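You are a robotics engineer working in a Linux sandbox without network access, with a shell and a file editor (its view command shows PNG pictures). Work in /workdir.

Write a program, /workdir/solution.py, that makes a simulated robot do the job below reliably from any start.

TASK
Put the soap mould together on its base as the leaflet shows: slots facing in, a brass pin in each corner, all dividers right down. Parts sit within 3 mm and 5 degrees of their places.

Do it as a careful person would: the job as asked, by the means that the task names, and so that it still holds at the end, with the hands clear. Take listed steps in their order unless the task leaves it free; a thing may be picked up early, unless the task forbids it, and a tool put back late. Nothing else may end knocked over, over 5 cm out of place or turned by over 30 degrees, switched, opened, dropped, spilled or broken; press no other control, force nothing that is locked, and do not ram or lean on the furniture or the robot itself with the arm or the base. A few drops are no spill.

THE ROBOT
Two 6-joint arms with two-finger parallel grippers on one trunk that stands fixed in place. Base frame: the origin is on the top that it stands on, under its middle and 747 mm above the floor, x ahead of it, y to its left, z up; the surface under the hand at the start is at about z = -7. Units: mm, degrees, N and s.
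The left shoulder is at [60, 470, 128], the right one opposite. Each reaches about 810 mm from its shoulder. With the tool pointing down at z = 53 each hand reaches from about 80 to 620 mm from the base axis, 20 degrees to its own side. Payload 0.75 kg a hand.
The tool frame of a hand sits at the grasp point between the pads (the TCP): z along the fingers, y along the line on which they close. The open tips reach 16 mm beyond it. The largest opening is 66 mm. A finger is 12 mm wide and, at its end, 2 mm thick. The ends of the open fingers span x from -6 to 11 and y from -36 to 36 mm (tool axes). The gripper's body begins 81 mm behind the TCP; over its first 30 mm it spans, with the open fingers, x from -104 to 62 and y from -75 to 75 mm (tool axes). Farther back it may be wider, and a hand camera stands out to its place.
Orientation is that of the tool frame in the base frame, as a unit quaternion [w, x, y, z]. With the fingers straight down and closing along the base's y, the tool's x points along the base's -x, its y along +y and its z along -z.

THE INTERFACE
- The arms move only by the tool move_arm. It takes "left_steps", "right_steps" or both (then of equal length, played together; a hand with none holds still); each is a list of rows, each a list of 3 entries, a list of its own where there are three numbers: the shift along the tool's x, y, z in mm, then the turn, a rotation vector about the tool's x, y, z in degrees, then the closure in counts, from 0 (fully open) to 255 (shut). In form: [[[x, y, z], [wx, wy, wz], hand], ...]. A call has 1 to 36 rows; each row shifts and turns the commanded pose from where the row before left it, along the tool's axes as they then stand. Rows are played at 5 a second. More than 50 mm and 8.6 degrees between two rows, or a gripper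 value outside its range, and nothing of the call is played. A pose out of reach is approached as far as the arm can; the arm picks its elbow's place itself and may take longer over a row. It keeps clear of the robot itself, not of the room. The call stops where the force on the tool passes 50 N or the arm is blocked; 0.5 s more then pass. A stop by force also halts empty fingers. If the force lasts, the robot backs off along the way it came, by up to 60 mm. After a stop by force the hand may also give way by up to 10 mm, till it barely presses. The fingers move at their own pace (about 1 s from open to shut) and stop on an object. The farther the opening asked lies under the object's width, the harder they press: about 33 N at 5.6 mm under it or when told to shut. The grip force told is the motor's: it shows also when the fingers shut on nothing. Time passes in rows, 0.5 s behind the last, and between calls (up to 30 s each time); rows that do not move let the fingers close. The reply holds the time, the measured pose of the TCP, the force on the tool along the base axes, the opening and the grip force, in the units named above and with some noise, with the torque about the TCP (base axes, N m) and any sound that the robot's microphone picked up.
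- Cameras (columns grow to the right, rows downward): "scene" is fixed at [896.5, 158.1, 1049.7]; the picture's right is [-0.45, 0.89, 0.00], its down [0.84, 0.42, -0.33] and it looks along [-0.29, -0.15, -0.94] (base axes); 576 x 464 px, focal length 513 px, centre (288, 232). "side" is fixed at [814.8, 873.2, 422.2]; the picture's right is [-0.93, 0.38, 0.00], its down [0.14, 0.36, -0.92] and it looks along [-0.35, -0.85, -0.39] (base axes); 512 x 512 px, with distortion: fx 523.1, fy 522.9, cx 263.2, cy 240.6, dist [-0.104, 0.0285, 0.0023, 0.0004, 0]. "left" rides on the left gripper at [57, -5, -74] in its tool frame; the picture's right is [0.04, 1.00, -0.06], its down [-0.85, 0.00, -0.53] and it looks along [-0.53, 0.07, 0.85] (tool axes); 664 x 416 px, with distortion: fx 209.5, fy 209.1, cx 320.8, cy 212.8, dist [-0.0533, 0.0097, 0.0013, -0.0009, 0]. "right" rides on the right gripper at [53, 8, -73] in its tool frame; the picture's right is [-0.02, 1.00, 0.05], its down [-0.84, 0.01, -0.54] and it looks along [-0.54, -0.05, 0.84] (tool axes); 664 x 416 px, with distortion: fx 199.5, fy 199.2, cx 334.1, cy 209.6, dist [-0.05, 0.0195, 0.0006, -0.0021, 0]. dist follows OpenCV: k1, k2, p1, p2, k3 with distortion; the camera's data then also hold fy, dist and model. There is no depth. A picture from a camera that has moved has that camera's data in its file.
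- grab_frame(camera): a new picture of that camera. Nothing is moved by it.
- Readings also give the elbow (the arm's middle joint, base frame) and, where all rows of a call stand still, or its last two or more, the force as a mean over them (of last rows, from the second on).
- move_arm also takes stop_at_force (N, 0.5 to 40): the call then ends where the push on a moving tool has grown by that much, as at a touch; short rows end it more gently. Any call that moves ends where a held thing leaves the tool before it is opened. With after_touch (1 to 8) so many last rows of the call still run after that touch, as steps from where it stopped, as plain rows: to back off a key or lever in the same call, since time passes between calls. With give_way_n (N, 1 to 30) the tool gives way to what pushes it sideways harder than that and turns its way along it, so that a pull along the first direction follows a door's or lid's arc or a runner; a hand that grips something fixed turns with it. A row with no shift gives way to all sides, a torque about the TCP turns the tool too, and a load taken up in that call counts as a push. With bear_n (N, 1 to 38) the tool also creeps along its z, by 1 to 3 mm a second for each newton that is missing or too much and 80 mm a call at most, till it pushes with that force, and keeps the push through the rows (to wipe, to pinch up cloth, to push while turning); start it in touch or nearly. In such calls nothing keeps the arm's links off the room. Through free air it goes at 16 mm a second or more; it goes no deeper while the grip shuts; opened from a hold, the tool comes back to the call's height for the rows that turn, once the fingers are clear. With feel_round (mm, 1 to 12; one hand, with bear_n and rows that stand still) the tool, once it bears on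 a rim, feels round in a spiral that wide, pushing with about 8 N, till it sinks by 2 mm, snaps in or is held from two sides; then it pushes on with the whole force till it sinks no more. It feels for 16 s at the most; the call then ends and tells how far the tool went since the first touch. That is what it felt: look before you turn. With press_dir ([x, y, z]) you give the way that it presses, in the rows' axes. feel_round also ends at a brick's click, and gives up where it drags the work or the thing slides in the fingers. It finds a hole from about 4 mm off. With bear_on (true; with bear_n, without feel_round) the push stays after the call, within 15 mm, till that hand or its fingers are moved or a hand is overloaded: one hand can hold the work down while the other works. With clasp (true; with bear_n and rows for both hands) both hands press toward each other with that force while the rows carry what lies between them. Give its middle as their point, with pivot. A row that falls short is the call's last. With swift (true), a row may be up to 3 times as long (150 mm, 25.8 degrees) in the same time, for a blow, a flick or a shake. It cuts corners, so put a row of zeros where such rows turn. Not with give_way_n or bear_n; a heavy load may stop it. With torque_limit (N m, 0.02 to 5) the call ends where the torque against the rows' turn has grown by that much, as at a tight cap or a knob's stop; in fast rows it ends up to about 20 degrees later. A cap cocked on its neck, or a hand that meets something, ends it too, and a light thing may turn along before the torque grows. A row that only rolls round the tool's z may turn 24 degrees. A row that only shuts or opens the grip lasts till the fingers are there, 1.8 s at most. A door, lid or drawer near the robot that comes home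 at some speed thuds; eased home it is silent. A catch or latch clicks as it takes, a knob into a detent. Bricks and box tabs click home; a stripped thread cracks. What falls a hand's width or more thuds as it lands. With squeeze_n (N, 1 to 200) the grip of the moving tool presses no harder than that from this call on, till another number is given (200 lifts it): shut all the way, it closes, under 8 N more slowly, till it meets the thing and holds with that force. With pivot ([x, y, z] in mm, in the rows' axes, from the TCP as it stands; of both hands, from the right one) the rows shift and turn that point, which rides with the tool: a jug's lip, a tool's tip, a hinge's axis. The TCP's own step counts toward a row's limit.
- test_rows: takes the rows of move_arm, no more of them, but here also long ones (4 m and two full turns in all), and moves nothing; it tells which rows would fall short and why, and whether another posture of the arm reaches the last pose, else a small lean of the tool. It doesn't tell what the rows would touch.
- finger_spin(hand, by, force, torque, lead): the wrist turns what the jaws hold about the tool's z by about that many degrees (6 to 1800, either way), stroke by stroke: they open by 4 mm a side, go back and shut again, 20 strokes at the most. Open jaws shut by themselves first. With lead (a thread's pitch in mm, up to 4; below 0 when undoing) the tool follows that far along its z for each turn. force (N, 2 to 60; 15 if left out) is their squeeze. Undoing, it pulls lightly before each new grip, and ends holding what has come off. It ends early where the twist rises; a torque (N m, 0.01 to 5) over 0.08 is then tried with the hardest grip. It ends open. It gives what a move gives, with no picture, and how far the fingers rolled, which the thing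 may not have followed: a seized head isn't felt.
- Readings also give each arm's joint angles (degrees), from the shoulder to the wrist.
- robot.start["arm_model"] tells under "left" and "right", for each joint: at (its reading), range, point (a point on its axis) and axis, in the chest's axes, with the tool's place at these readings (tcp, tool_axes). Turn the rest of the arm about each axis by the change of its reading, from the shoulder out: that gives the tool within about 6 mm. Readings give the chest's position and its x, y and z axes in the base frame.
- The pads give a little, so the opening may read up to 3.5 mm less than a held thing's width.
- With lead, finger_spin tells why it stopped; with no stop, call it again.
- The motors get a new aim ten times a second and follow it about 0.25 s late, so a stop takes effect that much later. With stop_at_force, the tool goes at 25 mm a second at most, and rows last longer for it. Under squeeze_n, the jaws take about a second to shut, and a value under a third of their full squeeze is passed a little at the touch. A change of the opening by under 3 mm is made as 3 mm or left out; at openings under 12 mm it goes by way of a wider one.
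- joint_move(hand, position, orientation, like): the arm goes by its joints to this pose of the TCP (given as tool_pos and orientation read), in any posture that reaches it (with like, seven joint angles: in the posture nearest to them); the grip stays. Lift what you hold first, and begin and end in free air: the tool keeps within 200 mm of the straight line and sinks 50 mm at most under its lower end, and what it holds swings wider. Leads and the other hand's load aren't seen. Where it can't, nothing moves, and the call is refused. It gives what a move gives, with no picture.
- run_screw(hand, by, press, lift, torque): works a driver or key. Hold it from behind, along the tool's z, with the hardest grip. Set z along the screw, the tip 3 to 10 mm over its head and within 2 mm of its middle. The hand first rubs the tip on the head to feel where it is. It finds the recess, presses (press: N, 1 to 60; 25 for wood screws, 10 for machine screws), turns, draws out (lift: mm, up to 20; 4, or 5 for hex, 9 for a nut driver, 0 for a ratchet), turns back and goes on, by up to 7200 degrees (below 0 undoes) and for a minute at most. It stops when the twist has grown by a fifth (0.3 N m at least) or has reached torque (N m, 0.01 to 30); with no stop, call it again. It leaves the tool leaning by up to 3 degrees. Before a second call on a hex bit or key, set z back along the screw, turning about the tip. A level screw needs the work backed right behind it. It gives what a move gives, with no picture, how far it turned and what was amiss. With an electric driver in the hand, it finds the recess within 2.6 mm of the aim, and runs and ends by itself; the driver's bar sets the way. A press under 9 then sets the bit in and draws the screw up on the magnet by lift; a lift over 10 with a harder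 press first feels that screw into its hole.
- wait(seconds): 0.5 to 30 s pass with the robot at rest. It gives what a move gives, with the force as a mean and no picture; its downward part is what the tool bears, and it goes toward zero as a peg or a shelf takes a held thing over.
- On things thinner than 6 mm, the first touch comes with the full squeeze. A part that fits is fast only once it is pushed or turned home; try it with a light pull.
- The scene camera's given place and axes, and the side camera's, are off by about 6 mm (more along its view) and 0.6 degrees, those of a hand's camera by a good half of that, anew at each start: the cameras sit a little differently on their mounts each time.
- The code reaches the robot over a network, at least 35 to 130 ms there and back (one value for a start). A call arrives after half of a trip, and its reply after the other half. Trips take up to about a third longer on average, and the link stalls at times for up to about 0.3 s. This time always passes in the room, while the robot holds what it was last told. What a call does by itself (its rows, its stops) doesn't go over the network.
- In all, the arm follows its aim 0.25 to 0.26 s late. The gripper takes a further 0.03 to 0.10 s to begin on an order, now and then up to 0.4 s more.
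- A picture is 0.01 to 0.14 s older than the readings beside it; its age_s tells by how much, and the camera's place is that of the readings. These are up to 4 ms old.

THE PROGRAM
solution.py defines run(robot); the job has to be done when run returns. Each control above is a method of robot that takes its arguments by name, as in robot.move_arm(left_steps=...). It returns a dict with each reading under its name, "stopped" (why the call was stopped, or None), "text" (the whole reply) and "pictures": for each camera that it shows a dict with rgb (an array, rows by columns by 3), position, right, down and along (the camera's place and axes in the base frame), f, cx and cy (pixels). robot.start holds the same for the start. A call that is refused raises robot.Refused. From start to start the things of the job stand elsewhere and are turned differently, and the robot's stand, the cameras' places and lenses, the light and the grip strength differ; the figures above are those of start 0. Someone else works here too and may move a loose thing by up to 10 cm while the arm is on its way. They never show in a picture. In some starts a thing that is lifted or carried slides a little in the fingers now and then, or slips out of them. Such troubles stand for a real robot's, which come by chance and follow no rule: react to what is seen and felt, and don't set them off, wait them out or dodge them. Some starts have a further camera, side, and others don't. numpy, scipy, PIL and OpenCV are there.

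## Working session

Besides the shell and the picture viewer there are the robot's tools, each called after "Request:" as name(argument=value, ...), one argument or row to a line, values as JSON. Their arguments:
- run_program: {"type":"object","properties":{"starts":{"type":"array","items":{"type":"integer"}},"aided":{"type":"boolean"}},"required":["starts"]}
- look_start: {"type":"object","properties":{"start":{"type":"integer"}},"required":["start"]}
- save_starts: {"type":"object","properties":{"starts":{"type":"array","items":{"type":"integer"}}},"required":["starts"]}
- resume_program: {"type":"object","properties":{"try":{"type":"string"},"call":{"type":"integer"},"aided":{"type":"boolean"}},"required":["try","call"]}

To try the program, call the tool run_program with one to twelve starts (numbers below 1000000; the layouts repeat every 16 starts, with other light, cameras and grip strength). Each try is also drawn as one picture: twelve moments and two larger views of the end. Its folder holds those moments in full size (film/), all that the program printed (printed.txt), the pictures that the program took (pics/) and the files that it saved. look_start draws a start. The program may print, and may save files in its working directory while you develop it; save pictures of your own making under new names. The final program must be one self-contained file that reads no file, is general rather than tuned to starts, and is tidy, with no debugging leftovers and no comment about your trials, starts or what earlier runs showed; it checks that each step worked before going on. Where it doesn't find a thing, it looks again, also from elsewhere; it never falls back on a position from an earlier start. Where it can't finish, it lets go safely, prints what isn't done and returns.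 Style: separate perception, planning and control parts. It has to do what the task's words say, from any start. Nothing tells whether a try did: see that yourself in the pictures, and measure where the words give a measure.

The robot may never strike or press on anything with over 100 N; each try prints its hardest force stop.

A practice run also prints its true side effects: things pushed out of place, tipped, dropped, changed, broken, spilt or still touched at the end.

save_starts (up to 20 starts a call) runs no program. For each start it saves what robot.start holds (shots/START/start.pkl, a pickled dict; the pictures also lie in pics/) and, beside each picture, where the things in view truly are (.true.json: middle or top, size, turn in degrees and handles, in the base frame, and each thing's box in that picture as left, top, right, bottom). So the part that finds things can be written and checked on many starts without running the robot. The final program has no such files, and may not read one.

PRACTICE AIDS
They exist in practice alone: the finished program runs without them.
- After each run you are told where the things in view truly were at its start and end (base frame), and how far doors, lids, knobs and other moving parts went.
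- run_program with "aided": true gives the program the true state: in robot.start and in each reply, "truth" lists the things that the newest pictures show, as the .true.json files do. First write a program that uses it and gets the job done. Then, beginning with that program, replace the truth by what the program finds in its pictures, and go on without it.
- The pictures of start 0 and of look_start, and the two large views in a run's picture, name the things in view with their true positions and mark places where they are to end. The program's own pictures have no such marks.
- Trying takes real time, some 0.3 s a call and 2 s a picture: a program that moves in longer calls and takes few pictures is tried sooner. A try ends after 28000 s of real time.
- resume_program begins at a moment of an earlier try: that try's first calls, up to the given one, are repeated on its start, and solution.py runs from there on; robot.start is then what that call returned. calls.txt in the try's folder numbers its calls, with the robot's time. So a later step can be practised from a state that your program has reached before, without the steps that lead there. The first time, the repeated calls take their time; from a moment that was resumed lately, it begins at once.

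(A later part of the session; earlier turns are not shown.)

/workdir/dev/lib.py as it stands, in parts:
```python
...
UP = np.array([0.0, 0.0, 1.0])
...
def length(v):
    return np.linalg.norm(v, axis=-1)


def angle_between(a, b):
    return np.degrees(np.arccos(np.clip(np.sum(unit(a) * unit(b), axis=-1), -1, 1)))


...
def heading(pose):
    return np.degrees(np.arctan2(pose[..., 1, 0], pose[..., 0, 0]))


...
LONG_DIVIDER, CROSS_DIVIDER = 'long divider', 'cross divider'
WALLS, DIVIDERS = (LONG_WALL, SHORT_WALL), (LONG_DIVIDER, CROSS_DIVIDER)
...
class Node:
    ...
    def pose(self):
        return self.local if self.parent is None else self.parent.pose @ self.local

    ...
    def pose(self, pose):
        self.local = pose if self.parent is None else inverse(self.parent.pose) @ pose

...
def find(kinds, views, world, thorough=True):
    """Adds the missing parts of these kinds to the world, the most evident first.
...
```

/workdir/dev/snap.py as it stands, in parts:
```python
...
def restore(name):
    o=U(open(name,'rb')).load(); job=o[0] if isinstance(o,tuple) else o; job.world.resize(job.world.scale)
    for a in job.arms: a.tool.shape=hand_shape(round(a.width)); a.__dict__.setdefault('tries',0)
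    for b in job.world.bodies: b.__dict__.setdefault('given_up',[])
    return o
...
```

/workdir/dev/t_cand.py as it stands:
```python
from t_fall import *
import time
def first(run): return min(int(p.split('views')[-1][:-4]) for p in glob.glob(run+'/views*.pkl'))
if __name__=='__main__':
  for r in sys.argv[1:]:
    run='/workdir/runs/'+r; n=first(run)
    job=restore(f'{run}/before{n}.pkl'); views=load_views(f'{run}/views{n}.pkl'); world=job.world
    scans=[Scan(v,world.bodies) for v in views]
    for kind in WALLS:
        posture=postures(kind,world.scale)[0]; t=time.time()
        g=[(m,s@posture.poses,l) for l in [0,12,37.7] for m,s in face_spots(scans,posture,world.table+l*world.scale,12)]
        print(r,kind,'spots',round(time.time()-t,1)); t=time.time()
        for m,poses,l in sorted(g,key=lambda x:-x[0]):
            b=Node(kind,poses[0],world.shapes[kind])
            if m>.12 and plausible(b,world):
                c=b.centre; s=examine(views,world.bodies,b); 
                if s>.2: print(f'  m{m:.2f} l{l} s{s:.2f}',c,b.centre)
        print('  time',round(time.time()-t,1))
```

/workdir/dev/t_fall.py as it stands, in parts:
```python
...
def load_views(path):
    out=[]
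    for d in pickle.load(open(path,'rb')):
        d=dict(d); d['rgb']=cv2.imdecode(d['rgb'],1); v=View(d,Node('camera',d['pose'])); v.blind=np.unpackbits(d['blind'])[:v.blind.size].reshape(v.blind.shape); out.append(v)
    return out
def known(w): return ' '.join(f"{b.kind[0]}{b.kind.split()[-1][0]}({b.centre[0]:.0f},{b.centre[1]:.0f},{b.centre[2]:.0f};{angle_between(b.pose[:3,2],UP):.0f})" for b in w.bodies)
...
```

```bash
cd /workdir; cat src/e_finding.py
```

```text
# ======================================================================================================
# Perception: finding things of unknown place
# ======================================================================================================

WORKSPACE = np.array([(60.0, -760.0), (860.0, 760.0)])
TONE_SPREAD = {WOOD: (0.35, 0.25, 0.35), WHITE: (0.35, 0.22, 0.22), BLUE: (0.55, 0.35, 0.3)}


@dataclass
class Posture:
    """How a kind of thing may rest: its poses over a level spot, and the plain face that then shows."""

    kind: str
    poses: np.ndarray
    face: np.ndarray
    material: int

    def probes(self):
        """Points just inside the face's edges, points just outside, and the edge that each is on."""
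        inside, outside = [], []
        for a, b, c in zip(self.face, np.roll(self.face, -1, 0), np.roll(self.face, -2, 0)):
            count = int(np.clip(length(b - a) / 14, 2, 12))
            points = a + np.outer(np.arange(count) + 0.5, b - a) / count
            points = points[np.abs(points[:, 0]) > (26 if self.kind == CROSS_DIVIDER else -1)]
            inside.append(points + unit(c - b) * min(4, length(c - b) / 2))
            outside.append(points - unit(c - b) * 4)
        return np.vstack(inside + outside), np.repeat(np.arange(4), [len(points) for points in inside])


def postures(kind, scale):
    """The usual posture of a kind first, then the one it falls into."""
    def rectangle(x, y, z):
        return np.array([(-x, -y, z), (x, -y, z), (x, y, z), (-x, y, z)]) * scale

    both_ways = turn('z', [0, 180])
    if kind in THICKNESS:
        x, y, z, material = {BASE: (112.5, 65.5, LINER_TOP, WHITE), WALL_BOARD: (135, 115, 0, BLUE),
                             PIN_BOARD: (125, 95, 0, BLUE)}[kind]
        poses = shift(z=THICKNESS[kind] * scale) @ both_ways[:1 + (kind == PIN_BOARD)]
        return [Posture(kind, poses, rectangle(x, y, z + THICKNESS[kind]), material)]
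    x, y, z = SLABS[kind]
    material = WOOD if kind in WALLS else WHITE
    flat = shift(z=y * scale) @ both_ways @ turn('x', 90) @ shift(z=-z / 2 * scale)
    return [Posture(kind, both_ways[:1], rectangle(x, y, z), material),
            Posture(kind, flat, rectangle(x, z / 2, 2 * y), material)]


class Scan:
    """A picture together with what the known bodies hide and explain in it."""

    def __init__(self, view, bodies):
        self.view = view
        grid = np.mgrid[1:view.size[1]:3, 1:view.size[0]:3][::-1].transpose(1, 2, 0)
        depth, _, material, _ = cast(bodies, view.eye, view.rays(grid.reshape(-1, 2)))
        self.depth, material = (cv2.resize(np.float32(a).reshape(grid.shape[:2]), view.size.tolist(),
                                           interpolation=cv2.INTER_NEAREST) for a in (depth.clip(0, 9e3), material))
        table, wood, pin = (cv2.dilate(np.uint8(material == m), np.ones((7, 7))) > 0 for m in (TABLE, WOOD, BRASS))
        table_tone = palette_in(view, bodies)[TABLE, 0, 2]
        background = np.select([wood, table], [table_tone - 0.25, table_tone], max(table_tone, -0.25))
        self.yellow = np.float32((background - view.tone[..., 2]) * ~pin)

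    def at(self, image, points):
        """An image's values at these points, and what this picture's word counts for there."""
        pixels, distance = self.view.project(points), length(points - self.view.eye)
        shown = self.view.sees(pixels) & (lookup(self.depth, pixels) > distance - 6)
        return lookup(image, pixels), shown * np.minimum(1, 1.3 * self.view.focal[0] / distance) ** 2


def looks_like(tones, material):
    return np.exp(-((((tones - tone(PALETTE[material, 0])) / TONE_SPREAD[material]) ** 2).sum(-1) / 4) ** 2)


def face_merit(scans, posture, spots):
    """For each spot, how much the pictures look like the face's colour within an edge all round."""
    probes, edge = posture.probes()
    points = apply(spots, probes)
    total, seen = np.zeros((2, len(spots), len(edge)))
    for scan in scans:
        (inside, outside), (weight, _) = (np.split(a, 2, 1) for a in scan.at(scan.view.tone, points))
        step = length(inside - outside) if posture.material != WHITE else (inside - outside)[..., 0]
        total += weight * looks_like(inside, posture.material) * np.clip(step / 0.25, 0, 1) ** 2
        seen += weight
    merit = total / np.maximum(seen, 0.15)
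    weakest = np.minimum(merit[:, edge == 0].mean(1), merit[:, edge == 2].mean(1))
    overall = total.sum(1) / np.maximum(seen, 0.15).sum(1)
    return (overall + weakest) / 2 if posture.kind in SLABS else overall


def face_edges(scan, posture, level):
    """The straight edges, laid on a level, that have the face's colour on their left."""
    ends = scan.view.on_level(scan.view.segments, level).reshape(-1, 2, 3)
    ends = ends[((ends[..., :2] > WORKSPACE[0]) & (ends[..., :2] < WORKSPACE[1])).all((1, 2))]
    ends = np.vstack([ends, ends[:, ::-1]])
    tones, weight = scan.at(scan.view.tone, ends.mean(1) + 2.5 * np.cross(UP, unit(ends[:, 1] - ends[:, 0])))
    worth = looks_like(tones, posture.material) * np.sqrt(weight) * np.minimum(length(ends[:, 1] - ends[:, 0]), 50)
    return ends[np.argsort(-worth)[:min(100, np.sum(worth > 8))]]


def face_spots(scans, posture, level, count):
    """The likeliest spots for a face, grown from the straight edges in the pictures."""
    rng = np.random.default_rng(0)
    ends = np.vstack([face_edges(scan, posture, level + posture.face[0, 2]) for scan in scans])
    x, y, _ = (ends[:, 1] - ends[:, 0]).T
    spots = []
    for k in range(1 if posture.kind in SLABS else 2):
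        for share in (0, 0.5, 1):
            anchor = posture.face[k] + share * (posture.face[k + 1] - posture.face[k])
            spots.append(move(ends[:, 0] + share * (ends[:, 1] - ends[:, 0]))
                         @ turn('z', np.degrees(np.arctan2(y, x)) - 90 * k) @ move(-anchor))
    spots = np.concatenate(spots)
    if not len(spots):
        return []
    spots = spots[distinct(spots, face_merit(scans, posture, spots), 5 * count + 10, 8)]
    for spread in ((30, 2, 1.5), (12, 3, 1.5), (5, 1.2, 0.8), (2, 0.6, 0.4)):
        x, y, yaw = (rng.normal(size=(50, 3)) * spread * (rng.random((50, 3)) < 0.6) * (np.arange(50) > 0)[:, None]).T
        trials = spots[:, None] @ shift(x, y) @ turn('z', yaw)
        merit = face_merit(scans, posture, trials.reshape(-1, 4, 4)).reshape(len(spots), -1)
        spots = trials[np.arange(len(spots)), merit.argmax(1)]
    return [(merit[k].max(), spots[k]) for k in distinct(spots, merit.max(1), count, 12)]


def distinct(spots, merit, count, gap):
    """The indices of the best spots that do not lie on one another."""
    merit, chosen = merit.copy(), []
    while len(chosen) < count and merit.max() >= 0:
        chosen.append(merit.argmax())
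        relative = inverse(spots[chosen[-1]]) @ spots
        near = (np.abs(relative[:, :2, 3]) < (4 * gap, gap)).all(1)
        merit[near & (np.abs(wrap(heading(relative), 180)) < gap)] = -1
    return chosen


def rough_scale(views, table):
    """The size of the parts, going by the base's white liner."""
    scales, scans = np.arange(0.9, 1.11, 0.025), [Scan(view, []) for view in views]
    merits = [sum(merit for merit, _ in face_spots(scans, postures(BASE, k)[0], table, 1)) for k in scales]
    return scales[np.argmax(merits)]


def leaflet_pose(scan, table):
    """The likeliest pose for the leaflet and its merit, going by the two rows of four drawings on it."""
    rng = np.random.default_rng(0)
    x, y = combinations(np.arange(4) * 100 - 157, (65, 198))
    inked, blank = [(-25, 0), (25, 0), (0, -16), (0, 14)], [(-28, -44), (0, -50), (28, -50), (-22, 50)]
    probes = np.c_[x, y][:, None] + (inked + blank)
    probes = apply(turn('x', LEAFLET_SLOPE), np.c_[probes.reshape(-1, 2), np.zeros(64)])
    ink = cv2.blur(cv2.morphologyEx(scan.view.tone[..., 0], cv2.MORPH_OPEN, np.ones((5, 5))), (5, 5))

    def drawn(poses):
        light, weight = (a.reshape(-1, 8, 2, 4) for a in scan.at(ink, apply(poses, probes)))
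        darker = np.median(light[:, :, 1], (1, 2))[:, None, None, None] - light
        likely = np.stack([np.clip(darker[:, :, 0] / 0.25, 0, 1), np.exp(-(darker[:, :, 1] / 0.15) ** 2)], 2)
        return np.where(weight > 0, likely, 0.55).mean(3).prod(2).mean(1)

    x, y, yaw = combinations(np.arange(100, 500, 10), np.arange(-550, 550, 16), np.arange(30, 150, 6))
    trials = shift(x, y, table) @ turn('z', yaw)
    for spread in (8, 4, 2, 0):
        merit = in_batches(drawn, trials, 2000)
        best = trials[np.argsort(-merit)[:40]]
        x, y, yaw = rng.normal(size=(3, 2000)) * spread
        trials = np.repeat(best, 50, 0) @ shift(x, y) @ turn('z', yaw / 3)
    return merit.max(), best[0]


def pin_poses(scans, world, count):
    """The likeliest poses for pins: a yellow blob in all pictures, with a yellow streak from it."""
    grid = np.stack(np.meshgrid(*(np.arange(a, b, 4.0) for a, b in WORKSPACE.T), [0.0], indexing='ij'), -1)[:, :, 0]
    levels = world.table + world.scale * np.array([9, 21, 33, 45, 57, 69, 78, 87])
    total, seen = np.zeros((2, len(levels)) + grid.shape[:2], np.float32)
    for scan, (k, level) in itertools.product(scans, enumerate(levels)):
        yellow, weight = scan.at(scan.yellow, grid + level * UP)
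        core = cv2.morphologyEx(yellow.clip(0), cv2.MORPH_OPEN, np.ones((3, 3)))
        blob = cv2.blur(cv2.morphologyEx(core, cv2.MORPH_TOPHAT, np.ones((9, 9))), (3, 3))
        total[k] += weight * np.tanh(blob / 0.35) ** 2
        seen[k] += weight
    merit, poses = total / (seen + 0.4), []
    for _ in range(count):
        k, i, j = np.unravel_index(merit.argmax(), merit.shape)
        merit[max(k - 2, 0):k + 3, max(i - 4, 0):i + 5, max(j - 4, 0):j + 5] = 0
        poses.append(pin_near(scans, world, grid[i, j] + levels[k] * UP))
    return poses


def pin_near(scans, world, head):
    """The merit and the pose of the likeliest pin with its head near a point."""
    rng = np.random.default_rng(0)
    heads, axes = np.tile(head, (600, 1)), unit(rng.normal(size=(600, 3)))
    behind = np.array([-4, 0, 4, 14, 22, 30, 38, 46, 56]) * world.scale
    across = np.where(behind < 5, [[-14], [-5], [5], [14]], [[-7], [-0.5], [0.5], [7]]) * world.scale
    for spread in (4.0, 3.0, 3.0, 2.0, 1.0, 0.5):
        line = heads[:, None] - behind[:, None] * axes[:, None]
        total, seen = np.zeros((2,) + line.shape[:2])
        for scan in scans:
            side = unit(np.cross(axes, heads - scan.view.eye))
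            yellow, weight = scan.at(scan.yellow, line[:, None] + across[..., None] * side[:, None, None])
            ridge = yellow[:, 1:3].min(1) - np.maximum(yellow[:, ::3].max(1), -0.4 * (behind > 5))
            total += weight[:, 1:3].min(1) * np.tanh(np.maximum(ridge, 0) / 0.3) ** 2
            seen += weight[:, 1:3].min(1)
        merit = ((total + 0.08) / (seen + 0.3)).mean(1) * (line[:, -1, 2] > world.table - 2)
        best = np.repeat(np.argsort(-merit * (heads[:, 2] > world.table + 5))[:15], 20)
        jitter = rng.normal(size=(2, 300, 3)) * spread * (np.arange(300) > 0)[:, None]
        heads, axes = heads[best] + jitter[0], unit(axes[best] + jitter[1] / 35)
    return merit.max(), move(heads[0]) @ align(UP, axes[0]) @ shift(z=-HEAD_MIDDLE * world.scale)


def exposure(view, points, bodies):
    """The share of these points that a camera has in free sight."""
    depth = cast(bodies, view.eye, unit(points - view.eye))[0]
    return np.mean(view.sees(view.project(points)) & (depth > length(points - view.eye) - 4))


def best_views(views, bodies, body, count):
    """The views that show most of a body."""
    points = apply(body.pose, body.shape.edge_points[0][::12])
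    sizes = [exposure(view, points, bodies) * view.focal[0] / length(body.centre - view.eye) for view in views]
    return [views[k] for k in np.argsort(sizes)[::-1][:count] if sizes[k] > 0.05]


def edge_support(outlines, body):
    """A body's edge points in its own frame, and how well the pictures show each."""
    points = np.vstack([o.points[o.of(body)] for o in outlines] + [np.zeros((0, 3))])
    return apply(inverse(body.pose), points), np.concatenate([o.support()[o.of(body)] for o in outlines] + [[]])


def evidence(outlines, body):
    """How well the pictures bear out a body's edges, from 0 to 1; its weakest stretch counts extra."""
    points, support = edge_support(outlines, body)
    if len(support) < 8:
        return 0.0
    stretches = np.array_split(support[np.argsort(points[:, 2 if body.kind == PIN else 0])], 5)
    return 0.6 * support.mean() + 0.4 * min(stretch.mean() for stretch in stretches)


def standing(outlines, wall):
    """The evidence that a wall's top is still there, which is full where little of it is in sight."""
    points, support = edge_support(outlines, wall)
    return np.r_[support[points[:, 2] > 35], np.ones(15)].mean()


def relocate(draw, freedom, jumps, needed=0.0):
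    """Fits a body anew from each of several starts, and leaves it where the evidence is clearly best."""
    body = freedom.node
    home = best = body.local
    most = max(evidence(draw(), body) + 0.1, needed)
    for jump in jumps:
        freedom.restart(home @ freedom.offset @ from_twist(jump) @ inverse(freedom.offset))
        search(draw(), freedom)
        outlines = draw()
        refine(outlines, [freedom])
        merit = evidence(outlines, body) * min(1, sum(map(len, outlines)) / 40)
        if merit > most:
            best, most = body.local, merit
    freedom.restart(best)


def leaning(body, spread):
    """The freedom of an upright pin, which stands in a hole and can only lean; None for anything else."""
    if body.kind == PIN and angle_between(body.pose[:3, 2], UP) < 10:
        return Freedom(body, (0.5, 0.5, 0.4, spread, spread, 0.01), body.pose)
    return None


def examine(views, bodies, body, freedom=None):
    """Fits a body to the pictures and gives the evidence for it."""
    views, bodies = best_views(views, bodies, body, 5), bodies + [body]
    tilt = 0.1 if body.kind in THICKNESS else 5
    spread = (4, 4, 1.5, tilt, tilt if body.kind == PIN else tilt / 5, 2)
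    freedom = freedom or leaning(body, 2.5) or Freedom(body, spread)
    for widths in ((3, 2), (1.5, 1.0, 0.8)):
        outlines = [Outline(view, bodies, [body], spacing=2.5) for view in views]
        refine(outlines, [freedom], widths)
    return evidence(outlines, body)


def slot_side(views, bodies, wall):
    """How much more the wall's +y side shows dark slots than its other side does."""
    scale = wall.shape.high[2] / WALL_TOP
    x, k = combinations(SLOTS if wall.kind == LONG_WALL else [0], range(5))
    spots = np.c_[x, np.array([(8.3, 16), (8.3, 24), (8.3, 32), (8.3, 38), (6.2, 46.3)])[k]] * scale
    total, seen = np.zeros((2, 2))
    for view, (side, sign) in itertools.product(views, enumerate((1, -1))):
        points = apply(wall.pose, spots * (1, sign, 1) + np.outer((-9, 9, -1.5, 0, 1.5), (1, 0, 0))[:, None])
        pixels, sight = view.project(points), (points - view.eye).reshape(-1, 3)
        free = (cast(bodies, view.eye, unit(sight))[0] > length(sight) - 0.3).reshape(5, -1)
        weight = (free & view.sees(pixels)).all(0) * np.minimum(length(pixels[1] - pixels[0]) / 18, 1) ** 2
        light = lookup(view.tone, pixels)[..., 0]
        total[side] += weight @ np.tanh((light[:2].min(0) - light[2:].min(0)) / 0.25).clip(0)
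        seen[side] += weight.sum()
    return -np.diff((total + 0.3) / (seen + 1))[0]


def plausible(body, world):
    """Whether a body rests on something, and not where another one or the table is known to be."""
    points = apply(body.pose, body.shape.edge_points[0][::5])
    lowest = points[:, 2].min() - world.table
    below, rests = points[(points[:, 2] < points[:, 2].min() + 5) | (body.kind == PIN)] - 7 * UP, lowest < 9
    for other in world.bodies:
        gaps, drops = (other.shape.distance(apply(inverse(other.pose), p)) for p in (points, below))
        same_sort = (other.kind in THICKNESS) == (body.kind in THICKNESS)
        if np.mean(gaps < -4) > (0.5 if body.kind == PIN else 0.1) or (same_sort and np.mean(gaps < 2.5) > 0.3):
            return False
        rests |= drops.min() < 2.5
    return rests and lowest > -7 and (body.kind in THICKNESS or world.outside(body.centre) < 130)


def find_stand(kind, view, world):
    """Adds the base or a board to the world, where a picture shows its plain face best."""
    posture = postures(kind, world.scale)[0]
    for merit, spot in face_spots([Scan(view, world.bodies)], posture, world.table, 12):
        rivals = [Node(kind, pose, world.shapes[kind]) for pose in spot @ posture.poses if merit > 0.12]
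        scores = {body: examine([view], world.bodies, body) for body in rivals if plausible(body, world)}
        if scores and max(scores.values()) > 0.25:
            world.add(kind, max(scores, key=scores.get).pose)
            return


def guesses(kind, scans, world, thorough):
    """Poses in which the pictures seem to show a part of a kind, each with its merit."""
    if kind == PIN:
        holes = [*world.pin_holes] + [seat.pose for seat in world.free_seats(PIN) if seat.tries]
        return [(1, pose) for pose in holes] + pin_poses(scans, world, 14)
    levels = 0, THICKNESS[PIN_BOARD], THICKNESS[BASE] + LINER_TOP
    return [(merit, spot @ pose) for posture in postures(kind, world.scale)[:1 + thorough] for level in levels
            for merit, spot in face_spots(scans, posture, world.table + level * world.scale, 12)
            for pose in posture.poses]


def find(kinds, views, world, thorough=True):
    """Adds the missing parts of these kinds to the world, the most evident first.

    Only a thorough search takes in parts that have fallen over or are poorly seen.
    """
    if not any(map(world.missing, kinds)):
        return
    scans = [Scan(view, world.bodies) for view in views]
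    rivals = [Node(kind, pose, world.shapes[kind]) for kind in filter(world.missing, kinds)
              for merit, pose in guesses(kind, scans, world, thorough) if merit > 0.12]
    scores = {body: examine(views, world.bodies, body) for body in rivals if plausible(body, world)}
    for body in sorted(scores, key=scores.get, reverse=True):
        needed = (0.33 if body.kind in WALLS else 0.42) if thorough else 0.55
        if world.missing(body.kind) and scores[body] > needed - 0.1 and plausible(body, world):
            shifted = [Node(body.kind, body.pose @ shift(x), body.shape)
                       for x in ((0, -12, 12, -24, 24) if body.kind in SLABS else [0])]
            score, body = max(((examine(views, world.bodies, each), each) for each in shifted), key=lambda s: s[0])
            if score > needed and plausible(body, world):
                backward = body.kind in WALLS and slot_side(views, world.bodies + [body], body) < 0
                world.add(body.kind, body.pose @ turn('z', 180 * backward))
```

```bash
cd /workdir; export OMP_NUM_THREADS=1 OPENBLAS_NUM_THREADS=1; cat dev/t_find.py; cat dev/t_fall.py; cat dev/z_trace.py
```

```text
# re-runs the survey's finder on saved views; prints differences from what the run found
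from t_cand import *
import re
for run in sys.argv[1:]:
    if not glob.glob(run+'/views*.pkl'): continue
    n=first(run); job=restore(f'{run}/before{n}.pkl'); views=load_views(f'{run}/views{n}.pkl'); w=job.world; t=time.time()
    job.eyes.find_missing(views)
    old=[(k,np.array(list(map(float,c.split(','))))) for k,c in re.findall(r'(\w\w)\(([-\d,]+);',next(l for l in open(run+'/log.txt') if 'known:' in l))]
    odd=[]
    for b in w.of_kind(*SEATS):
        k=b.kind[0]+b.kind.split()[-1][0]; d=min([length(c-b.centre) for kk,c in old if kk==k]+[999])
        if d>3: odd.append(f'{k}{b.centre} d{d:.0f}')
    ev=[(b.kind[0]+b.kind.split()[-1][0],examine(views,[x for x in w.bodies if x is not b],b)) for b in w.of_kind(*SEATS)]
    print(run[-11:],f'{time.time()-t:.0f}s','missing',[k for k in SEATS if w.missing(k)],odd,' '.join(f'{k}{e*100:.0f}' for k,e in ev),'slots',' '.join(f'{slot_side(views,w.bodies,b):.2f}' for b in w.of_kind(*WALLS)),flush=True)
from snap import *
def load_views(path):
    out=[]
    for d in pickle.load(open(path,'rb')):
        d=dict(d); d['rgb']=cv2.imdecode(d['rgb'],1); v=View(d,Node('camera',d['pose'])); v.blind=np.unpackbits(d['blind'])[:v.blind.size].reshape(v.blind.shape); out.append(v)
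    return out
def known(w): return ' '.join(f"{b.kind[0]}{b.kind.split()[-1][0]}({b.centre[0]:.0f},{b.centre[1]:.0f},{b.centre[2]:.0f};{angle_between(b.pose[:3,2],UP):.0f})" for b in w.bodies)
if __name__=='__main__':
    run='/workdir/runs/'+sys.argv[1]; n=sys.argv[2]
    job=restore(f'{run}/before{n}.pkl'); views=load_views(f'{run}/views{n}.pkl'); w=job.world
    print(len(views),known(w),[k for k in SEATS if w.missing(k)])
    job.eyes.find_missing(views); print(known(w),[k for k in SEATS if w.missing(k)])
    sheet([cv2.resize(draw(Outline(v,w.bodies),1),(664,416)) for v in views[:1]+views[1:][-5:]],2)

import sys as _sys; _sys.path.insert(0,'/workdir/dev')
exec(open('/workdir/dev/trace_body.py').read())
```

```bash
cd /workdir; export OMP_NUM_THREADS=1 OPENBLAS_NUM_THREADS=1; cat dev/t_cand.py | head -20; cat > dev/t_cd.py <<'E'
from t_fall import *
run='/workdir/runs/'+sys.argv[1]; n=sys.argv[2]
job=restore(f'{run}/before{n}.pkl'); views=load_views(f'{run}/views{n}.pkl'); w=job.world
P=np.array(list(map(float,sys.argv[3].split(','))))
ex=lib.examine; pl=lib.plausible
def examine2(v,b,body,f=None):
    c0=body.centre; e=ex(v,b,body,f)
    if body.kind==CROSS_DIVIDER and (length((body.centre-P)[:2]/(1,3))<12 or e>.4): print('   ex',c0,'->',body.centre,'tilt',round(angle_between(body.pose[:3,2],UP)),'yaw',round(heading(body.pose)),round(e,2),pl(body,w))
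    return e
lib.examine=examine2
for th,kinds in itertools.product((False,True),(WALLS,DIVIDERS)):
    print(th,kinds); lib.find(kinds,views,w,th); print(known(w))
E
python dev/t_cd.py 027_start53 46 519,311,37 | cut -c1-250; grep -h 'known:' -m1 runs/02[3567]_start*/log.txt | grep -o 'cd([^)]*)' | awk -F'[(,;)]' '$2<250 || $5>8' 
```

```text
from t_fall import *
import time
def first(run): return min(int(p.split('views')[-1][:-4]) for p in glob.glob(run+'/views*.pkl'))
if __name__=='__main__':
  for r in sys.argv[1:]:
    run='/workdir/runs/'+r; n=first(run)
    job=restore(f'{run}/before{n}.pkl'); views=load_views(f'{run}/views{n}.pkl'); world=job.world
    scans=[Scan(v,world.bodies) for v in views]
    for kind in WALLS:
        posture=postures(kind,world.scale)[0]; t=time.time()
        g=[(m,s@posture.poses,l) for l in [0,12,37.7] for m,s in face_spots(scans,posture,world.table+l*world.scale,12)]
        print(r,kind,'spots',round(time.time()-t,1)); t=time.time()
        for m,poses,l in sorted(g,key=lambda x:-x[0]):
            b=Node(kind,poses[0],world.shapes[kind])
            if m>.12 and plausible(b,world):
                c=b.centre; s=examine(views,world.bodies,b); 
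                if s>.2: print(f'  m{m:.2f} l{l} s{s:.2f}',c,b.centre)
        print('  time',round(time.time()-t,1))
False ('long wall', 'short wall')
bb(489,46,18;0) pb(485,316,18;0) wb(455,-251,4;0) ll(201,4,130;0) sw(446,-206,32;0) sw(438,-160,31;0) lw(463,-298,32;0) lw(472,-344,32;1)
False ('long divider', 'cross divider')
   ex [520.1 313.6  25.7] -> [516.1 312.2  38.5] tilt 7 yaw 83 0.69 True
   ex [380.7 342.9  25.7] -> [378.2 343.2  37.8] tilt 0 yaw -97 0.78 True
   ex [491.2 320.1  25.7] -> [486.8 314.6  38.4] tilt 0 yaw -96 0.74 True
   ex [ 124.9 -247.2   25.7] -> [ 125.5 -247.9   25.7] tilt 2 yaw 18 0.71 True
   ex [510.3 316.8  25.7] -> [511.4 314.9  23.8] tilt 15 yaw -86 0.14 True
   ex [444.6 327.0  25.7] -> [438.2 332.4  38.2] tilt 0 yaw -115 0.86 True
   ex [487.3 315.3  37.4] -> [486.7 314.6  38.4] tilt 0 yaw 84 0.68 True
   ex [515.1 312.6  37.4] -> [516.1 312.2  38.5] tilt 7 yaw -97 0.68 True
   ex [438.6 335.4  37.4] -> [438.2 332.4  38.1] tilt 0 yaw 65 0.84 True
   ex [377.1 342.0  37.4] -> [378.1 343.2  38.0] tilt 0 yaw -97 0.82 True
   ex [ 409.7 -259.8   37.4] -> [ 409.4 -260.3   38.6] tilt 1 yaw -169 0.5 True
   ex [ 501.8 -243.3   37.4] -> [ 501.9 -243.1   38.8] tilt 1 yaw 10 0.5 True
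   ex [438.2 332.4  38.2] -> [438.2 332.4  38.1] tilt 0 yaw -115 0.84 True
   ex [443.2 343.4  38.2] -> [438.2 332.5  38.1] tilt 0 yaw -115 0.82 True
   ex [433.2 321.5  38.1] -> [438.1 332.5  38.3] tilt 0 yaw -115 0.86 True
   ex [428.3 310.6  38.1] -> [432.5 320.0  38.2] tilt 0 yaw -115 0.48 True
   ex [378.1 343.2  38.0] -> [378.1 343.2  38.0] tilt 0 yaw -97 0.84 True
   ex [379.6 355.1  38.0] -> [378.1 343.2  38.0] tilt 0 yaw -97 0.83 True
   ex [376.7 331.3  38.0] -> [378.1 343.3  38.0] tilt 0 yaw -97 0.81 True
   ex [381.1 367.0  38.1] -> [379.3 352.8  38.0] tilt 0 yaw -97 0.51 True
   ex [375.2 319.4  37.9] -> [376.9 332.8  37.9] tilt 0 yaw -97 0.44 True
   ex [486.8 314.6  38.4] -> [486.7 314.6  38.4] tilt 0 yaw -96 0.75 True
   ex [488.1 326.5  38.4] -> [486.7 314.6  38.4] tilt 0 yaw -96 0.74 True
   ex [485.4 302.7  38.4] -> [486.7 314.6  38.4] tilt 0 yaw -96 0.75 True
   ex [ 125.5 -247.9   25.7] -> [ 126.1 -248.7   25.7] tilt 4 yaw 17 0.69 True
   ex [ 114.0 -251.5   25.7] -> [ 114.4 -252.1   25.7] tilt 3 yaw 17 0.57 True
   ex [ 136.9 -244.3   25.7] -> [ 137.5 -245.2   25.7] tilt 4 yaw 17 0.62 True
   ex [ 102.6 -255.1   25.7] -> [ 103.2 -255.8   25.7] tilt 3 yaw 17 0.5 True
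   ex [ 148.4 -240.6   25.7] -> [ 149.0 -241.7   25.7] tilt 4 yaw 18 0.56 True
bb(489,46,18;0) pb(485,316,18;0) wb(455,-251,4;0) ll(201,4,130;0) sw(446,-206,32;0) sw(438,-160,31;0) lw(463,-298,32;0) lw(472,-344,32;1) cd(438,332,38;0) cd(378,343,38;0) ld(455,-252,30;0) cd(487,315,38;0) cd(126,-249,26;4)
True ('long wall', 'short wall')
bb(489,46,18;0) pb(485,316,18;0) wb(455,-251,4;0) ll(201,4,130;0) sw(446,-206,32;0) sw(438,-160,31;0) lw(463,-298,32;0) lw(472,-344,32;1) cd(438,332,38;0) cd(378,343,38;0) ld(455,-252,30;0) cd(487,315,38;0) cd(126,-249,26;4)
True ('long divider', 'cross divider')
bb(489,46,18;0) pb(485,316,18;0) wb(455,-251,4;0) ll(201,4,130;0) sw(446,-206,32;0) sw(438,-160,31;0) lw(463,-298,32;0) lw(472,-344,32;1) cd(438,332,38;0) cd(378,343,38;0) ld(455,-252,30;0) cd(487,315,38;0) cd(126,-249,26;4)
cd(220,156,33;0)
cd(126,-249,26;4)
cd(63,-188,28;13)
```

```bash
cd /workdir; export OMP_NUM_THREADS=1 OPENBLAS_NUM_THREADS=1; cat src/c_vision.py
```

```text
# ======================================================================================================
# Perception: fitting the models' edges to pictures
# ======================================================================================================

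# Typical colour of each material: on a face that looks up, and on a side.
PALETTE = np.array([[(226, 186, 135), (140, 105, 68)], [(238, 236, 236), (165, 162, 160)],
                    [(78, 104, 136), (44, 58, 76)], [(120, 72, 64), (70, 38, 32)],
                    [(215, 165, 68), (140, 105, 38)], [(42, 32, 26), (42, 32, 26)],
                    [(42, 40, 40), (42, 40, 40)], [(175, 165, 152), (165, 155, 142)],
                    [(185, 155, 110), (185, 155, 110)]], np.float32)


def tone(rgb):
    """Log brightness and two log colour ratios: steps in them do not depend on exposure or cast."""
    log = np.log(np.asarray(rgb, np.float32) + 14)
    return log @ np.array([[1 / 3, 1.8, 0], [1 / 3, -1.8, -1.5], [1 / 3, 0, 1.5]], np.float32)


def likeness(step, expected):
    """How well a tone step across an edge agrees with the expected one, from 0 to 1."""
    size = np.sqrt((expected ** 2).sum(-1)) + 1e-3
    along = (step * expected).sum(-1) / size
    across = np.maximum((step ** 2).sum(-1) - along ** 2, 0)
    strength = np.clip(along / (0.08 + 0.5 * size), 0, 1)
    return strength ** 2 * np.exp(-across / (2 * (0.06 + 0.42 * np.abs(along)) ** 2))


def lookup(image, pixels):
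    if not len(pixels):
        return np.zeros(pixels.shape[:-1] + image.shape[2:], image.dtype)
    flat = np.ascontiguousarray(pixels, np.float32).reshape(len(pixels), -1, 2)
    sample = partial(cv2.remap, image, map2=None, interpolation=cv2.INTER_LINEAR, borderMode=cv2.BORDER_REPLICATE)
    return in_batches(sample, flat, 30000).reshape(pixels.shape[:-1] + image.shape[2:])


class Node:
    """Something with a pose, which may ride on another node and may have a shape."""

    def __init__(self, kind, pose, shape=None, parent=None):
        self.kind, self.shape, self.parent = kind, shape, parent
        self.pose = pose

    @property
    def pose(self):
        return self.local if self.parent is None else self.parent.pose @ self.local

    @pose.setter
    def pose(self, pose):
        self.local = pose if self.parent is None else inverse(self.parent.pose) @ pose

    @property
    def centre(self):
        return self.pose[:3, 3] if self.shape is None else apply(self.pose, self.shape.centre)

    def ride_on(self, parent):
        pose = self.pose
        self.parent = parent
        self.pose = pose

    def follows(self, other):
        return self is other or (self.parent is not None and self.parent.follows(other))


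class Freedom:
    """How far a node may be from where it is believed to be: six spreads, in a frame of choice."""

    def __init__(self, node, spread, axes=None):
        self.node, self.spread = node, np.array(spread, float)
        axes = frame(node.pose[:3, :3], node.centre) if axes is None else axes
        self.offset = inverse(node.pose) @ axes
        self.restart(node.local)

    def restart(self, local):
        self.start = local
        self.set(np.zeros(6))

    def set(self, twist):
        self.twist = twist
        self.node.local = self.start @ self.offset @ from_twist(twist) @ inverse(self.offset)

    def motion(self, points):
        """How the points move with each of the six freedoms."""
        axes = self.node.pose @ self.offset
        directions = axes[:3, :3].T
        swing = np.cross(directions[None], (points - axes[:3, 3])[:, None]) * np.pi / 180
        return np.concatenate([np.broadcast_to(directions, swing.shape), swing], 1)


def camera_pose(picture):
    axes = np.array([picture['right'], picture['down'], picture['along']], float).T
    return frame(Rotation.from_matrix(axes).as_matrix(), picture['position'])


class View:
    """A picture, its lens and the node of its camera."""

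    def __init__(self, picture, camera):
        self.camera, self.arm = camera, None
        self.rgb = cv2.GaussianBlur(np.asarray(picture['rgb'], np.float32), (0, 0), 0.6)
        self.tone = tone(self.rgb)
        self.size = np.array(self.rgb.shape[1::-1])
        self.focal = np.array([picture['f'], picture.get('fy', picture['f'])])
        self.middle = np.array([picture['cx'], picture['cy']]) - 0.5
        self.lens = np.array(picture.get('dist', np.zeros(5)), float)
        self.blind = np.zeros(self.rgb.shape[:2], np.uint8)

    def distort(self, flat):
        k1, k2, p1, p2, k3 = self.lens
        x, y = flat[..., 0], flat[..., 1]
        r = np.minimum(x * x + y * y, 5.0)
        gain = 1 + r * (k1 + r * (k2 + r * k3))
        return np.stack([x * gain + 2 * p1 * x * y + p2 * (r + 2 * x * x),
                         y * gain + 2 * p2 * x * y + p1 * (r + 2 * y * y)], -1) * self.focal + self.middle

    def project(self, points):
        local = apply(inverse(self.camera.pose), points)
        flat = np.clip(local[..., :2] / np.maximum(local[..., 2:], 1e-3), -5, 5)
        return self.distort(flat)

    def rays(self, pixels):
        flat = (pixels - self.middle) / self.focal
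        for _ in range(8):
            flat = flat + (pixels - self.distort(flat)) / self.focal * 0.8
        return unit(np.c_[flat, np.ones(len(flat))] @ self.camera.pose[:3, :3].T)

    def on_level(self, pixels, height):
        rays = self.rays(np.asarray(pixels, float))
        return self.eye + rays * (height - self.eye[2]) / np.minimum(rays[:, 2:], -1e-3)

    def sees(self, pixels):
        inside = ((pixels > 3) & (pixels < self.size - 4)).all(-1)
        index = np.clip(pixels, 0, self.size - 1).astype(int)
        return inside & (self.blind[index[..., 1], index[..., 0]] == 0)

    @property
    def eye(self):
        return self.camera.pose[:3, 3]

    @cached_property
    def segments(self):
        """The ends of the straight edges in brightness and in blueness."""
        planes = self.rgb.mean(2), np.clip(150 + 90 * self.tone[..., 2], 0, 255)
        found = [cv2.createLineSegmentDetector().detect(plane.astype(np.uint8))[0] for plane in planes]
        ends = np.vstack([np.zeros((0, 2, 2))] + [f.reshape(-1, 2, 2) for f in found if f is not None])
        return ends[self.sees(ends.mean(1)) & (length(ends[:, 1] - ends[:, 0]) > 12)].reshape(-1, 2)


class HandView(View):
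    """A picture from a hand's camera, with the state of the arm that took it."""

    def __init__(self, picture, arm):
        super().__init__(picture, Node('camera', np.eye(4), parent=arm.root))
        self.arm, self.reading, self.width = arm, arm.reading, arm.width
        self.place()

    def place(self):
        """Puts the camera where the arm's calibration has it, and masks the fingers."""
        tool = self.arm.root.pose @ self.arm.linkage.tool(self.reading + self.arm.offsets)
        self.camera.pose = tool @ self.arm.mount
        self.blind[:] = 0
        for solid in whole_fingers(self.width):
            pixels = self.project(apply(tool, solid.corners))
            cv2.fillConvexPoly(self.blind, cv2.convexHull(pixels.round().astype(np.int32)), 1)
        self.blind = cv2.dilate(self.blind, np.ones((7, 7), np.uint8))


def cast(bodies, eye, rays):
    """Depth, body index, material and face normal of what each ray meets first."""
    depth, index = np.full(len(rays), np.inf), np.full(len(rays), -1)
    material, normal = np.full(len(rays), TABLE), np.tile(UP, (len(rays), 1))
    for k, body in enumerate(bodies):
        pose = body.pose
        origin = apply(inverse(pose), eye)
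        hit, t, stuff, face = body.shape.seen_from(origin).cast(origin, rays @ pose[:3, :3])
        nearer = t < depth[hit]
        hit = hit[nearer]
        depth[hit], index[hit], material[hit] = t[nearer], k, stuff[nearer]
        normal[hit] = face[nearer] @ pose[:3, :3].T
    return depth, index, material, normal


def palette_in(view, bodies):
    """The materials' tones at this picture's exposure, with the table's taken from the picture."""
    grid = np.mgrid[8:view.size[0]:16, 8:view.size[1]:16].reshape(2, -1).T.astype(float)
    grid = grid[view.sees(grid)]
    _, _, material, normal = cast(bodies, view.eye, view.rays(grid))
    seen = lookup(view.rgb, grid)
    known = np.isin(material, (BLUE, RED, WOOD)) & (normal[:, 2] > 0.6)
    gain = np.median(seen[known].sum(1) / PALETTE[material[known], 0].sum(1)) if known.sum() > 10 else 1.0
    colours = np.minimum(PALETTE * np.clip(gain, 0.6, 1.8), 255)
    stands = np.reshape([body.centre for body in bodies if body.kind in THICKNESS], (-1, 1, 3))
    table = (material == TABLE) & (length(view.on_level(grid, 0) - stands) < 215).any(0)
    if table.sum() > 10:
        colours[TABLE] = 0.95 * np.median(seen[table], 0)
    return tone(colours)


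class Outline:
    """Points on the bodies' visible edges in one view, with the tone step expected across each."""

    def __init__(self, view, bodies, wanted=None, spacing=4.0):
        self.view, self.bodies = view, bodies
        found = [self._sample(view, body, k, spacing) for k, body in enumerate(bodies)
                 if wanted is None or body in wanted]
        points, tangents, owner = (np.concatenate(a) for a in zip(*found))
        sight = points - view.eye
        distance = np.linalg.norm(sight, axis=1)
        side = unit(np.cross(sight, tangents)) * distance[:, None] / view.focal[0]
        rays = unit(np.concatenate([sight + k * side for k in (-1.2, 1.2, -0.1, 0.1)]))
        depth, index, material, normal = (a.reshape((4, len(points)) + a.shape[1:])
                                          for a in cast(bodies, view.eye, rays))
        tones = palette_in(view, bodies)
        lit = np.clip(normal[..., 2:], 0, 1)
        shade = tones[material, 0] * lit + tones[material, 1] * (1 - lit)
        brass, level = material[:2] == BRASS, normal[:2, :, 2] > 0.8
        self.shiny = brass.any(0) & ~np.where(brass, ~level, level & np.isin(material[:2], (WOOD, HOLE))).all(0)
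        step = (shade[1] - shade[0]) * self.channels
        size = np.linalg.norm(step, axis=1)
        keep = (depth[2:].min(0) > distance - 2.5) & (index[2:] == owner).any(0) & (size > 0.12)
        keep &= ((shade[3] - shade[2]) * step).sum(1) > 0.5 * size ** 2
        self.points, self.side, self.owner, self.step = points, side, owner, step.astype(np.float32)
        self.poses = [body.pose for body in bodies]
        self.restrict(keep)

    @staticmethod
    def _sample(view, body, index, spacing):
        pose = body.pose
        eye = apply(inverse(pose), view.eye)
        points, tangents, first, second = body.shape.seen_from(eye).edge_points
        sight = eye - points
        a, b = (sight * first).sum(1) > 0, (sight * second).sum(1) > 0
        shown = (a ^ b) | (a & ((first * second).sum(1) < 0.85))
        points, tangents = apply(pose, points[shown]), tangents[shown] @ pose[:3, :3].T
        pixels = view.project(points)
        run = length(view.project(points + tangents) - pixels) * view.sees(pixels)
        chosen = np.diff(np.floor(np.cumsum(run) / spacing), prepend=0) > 0
        return points[chosen], tangents[chosen], np.full(chosen.sum(), index)

    def __len__(self):
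        return len(self.points)

    @property
    def channels(self):
        """The tones that count at each point. Brass is yellow, but its brightness is known only over a wall's top."""
        return np.where(self.shiny[:, None], np.float32([0, 0, 1]), np.float32(1))

    def restrict(self, keep):
        self.points, self.side, self.owner, self.step, self.shiny = (
            a[keep] for a in (self.points, self.side, self.owner, self.step, self.shiny))

    def of(self, body):
        return self.owner == self.bodies.index(body)

    def update(self):
        """Follows the bodies' present poses; gives the points' pixels and the edges' normals there."""
        for k, body in enumerate(self.bodies):
            mine, pose = self.owner == k, body.pose
            self.points[mine] = apply(pose @ inverse(self.poses[k]), self.points[mine])
            self.poses[k] = pose
        pixels = self.view.project(self.points)
        along = np.cross(self.side, unit(self.points - self.view.eye))
        tangent = unit(self.view.project(self.points + along) - pixels)
        return pixels, np.c_[-tangent[:, 1], tangent[:, 0]]

    def flow(self, freedom):
        """Pixels that each point moves for a unit of each of the six freedoms."""
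        moved = np.array([body.follows(freedom.node) for body in self.bodies], float)[self.owner]
        moved -= self.view.camera.follows(freedom.node)
        flow, mine = np.zeros((len(self), 6, 2)), moved != 0
        points = self.points[mine][:, None]
        nudged = points + 0.01 * freedom.motion(self.points[mine]) * moved[mine, None, None]
        flow[mine] = 100 * (self.view.project(nudged) - self.view.project(points))
        return flow

    def candidates(self, reach):
        """For each point, offsets along its normal where the picture has an edge, and their merit."""
        pixels, normals = self.update()
        offsets = np.arange(-reach - 2, reach + 2.1, 0.5)
        line = pixels[:, None] + offsets[:, None] * normals[:, None]
        tangent = (normals[:, ::-1] * [1, -1])[:, None]
        profile = sum(lookup(self.view.rgb, line + k * tangent) for k in (-1, 0, 1)) / 3
        tones = tone(profile) * self.channels[:, None]
        profile[self.shiny] = 100 * tones[self.shiny]
        merit = likeness(tones[:, 7:-1] - tones[:, 1:-7], self.step[:, None])
        slope = np.linalg.norm(profile[:, 2:] - profile[:, :-2], axis=2)
        before, here, after = slope[:, 2:-4], slope[:, 3:-3], slope[:, 4:-2]
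        peak = (here >= before) & (here > after) & (here > 3)
        fine = 0.25 * (before - after) / np.minimum(before - 2 * here + after, -1e-6)
        return offsets[4:-4] + np.where(peak, fine, 0), merit * peak, normals

    def support(self):
        """For each point, how well the picture shows an edge right there."""
        if not len(self):
            return np.zeros(0)
        offsets, merit, _ = self.candidates(2)
        return (np.minimum(merit * 2.5, 1) * np.exp(-(offsets / 1.5) ** 4)).max(1)


def search(outlines, freedom, reach=24, tries=1500):
    """Coarse search, within `reach` pixels, for the pose of one node that suits the pictures best."""
    rng = np.random.default_rng(0)
    cell, half = max(1.0, reach / 16), min(16, int(reach))
    size = 2 * half + 1
    grid = np.mgrid[-half:half + 1, -half:half + 1].reshape(2, -1).T[:, ::-1] * cell
    patches, flows = [], []
    for outline in outlines:
        pixels, normals = outline.update()
        flow = outline.flow(freedom)
        mine = rng.permutation(np.flatnonzero(flow.any((1, 2))))[:360 // len(outlines)]
        if len(mine):
            spots, probe = pixels[mine, None] + grid, normals[mine, None] * (0.5 + cell * 0.7)
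            step = lookup(outline.view.tone, spots + probe) - lookup(outline.view.tone, spots - probe)
            step *= outline.channels[mine, None]
            patches.append(likeness(step, outline.step[mine, None]).reshape(-1, size, size))
            flows.append(flow[mine] / cell)
    if not patches:
        return
    patches, flow = np.concatenate(patches), np.concatenate(flows).astype(np.float32)
    patches[:, [0, -1]] = patches[:, :, [0, -1]] = 0
    first = np.arange(len(flow)) * size * size
    trials = rng.normal(size=(tries, 6)) * freedom.spread
    for blur, shrink in ((2.5, 0.35), (1.6, 0.18), (1.0, 0.1), (0.6, 0.05), (0.5, 0.0)):
        trials[0] = freedom.twist
        smooth = cv2.GaussianBlur(patches.reshape(-1, size), (0, 0), blur).ravel() * (0.6 + blur * 0.7)
        moves = np.tensordot((trials - freedom.twist).astype(np.float32), flow, (1, 1))
        cells = np.clip(moves + half + 0.5, 0, size - 1).astype(np.int32)
        score = smooth[first + cells[..., 1] * size + cells[..., 0]].mean(1)
        score -= 0.003 * ((trials / freedom.spread) ** 2).sum(1)
        best = trials[np.argsort(-score)[:20]]
        jitter = rng.normal(size=(400, 6)) * np.where(rng.random((400, 6)) < 0.1, 1.0, shrink)
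        trials = np.vstack([best[:1], best, np.repeat(best, 20, 0) + jitter * freedom.spread])
    freedom.set(best[0])


def refine(outlines, freedoms, widths=(2.5, 1.8, 1.2, 0.9, 0.7)):
    """Robust least squares on the edges; gives the covariance that remains."""
    spread = np.concatenate([f.spread for f in freedoms])
    information = np.diag(spread ** -2)
    for width in widths:
        twist = np.concatenate([f.twist for f in freedoms])
        rows = []
        for outline in filter(len, outlines):
            offsets, merit, normals = outline.candidates(np.ceil(2.5 * width))
            slopes = np.hstack([np.einsum('nkc,nc->nk', outline.flow(f), normals) for f in freedoms])
            contrast = np.clip(np.linalg.norm(outline.step, axis=1) / 0.8, 0.2, 1)
            rows.append((offsets, merit, slopes, contrast))
        if not rows:
            break
        offsets, merit, slopes, contrast = (np.concatenate(a) for a in zip(*rows))
        change = np.zeros(len(spread))
        for _ in range(4):
            vote = merit * np.exp(-0.5 * ((offsets - (slopes @ change)[:, None]) / width) ** 2)
            pick = np.arange(len(vote)), vote.argmax(1)
            weight = contrast * vote[pick] / (vote[pick] + 0.15) / (1 + width ** 2)
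            information = (slopes.T * weight) @ slopes + np.diag(spread ** -2)
            change = np.linalg.solve(information, slopes.T @ (weight * offsets[pick]) - twist / spread ** 2)
        for freedom, value in zip(freedoms, (twist + change).reshape(-1, 6)):
            freedom.set(value)
    return np.linalg.inv(information)
```

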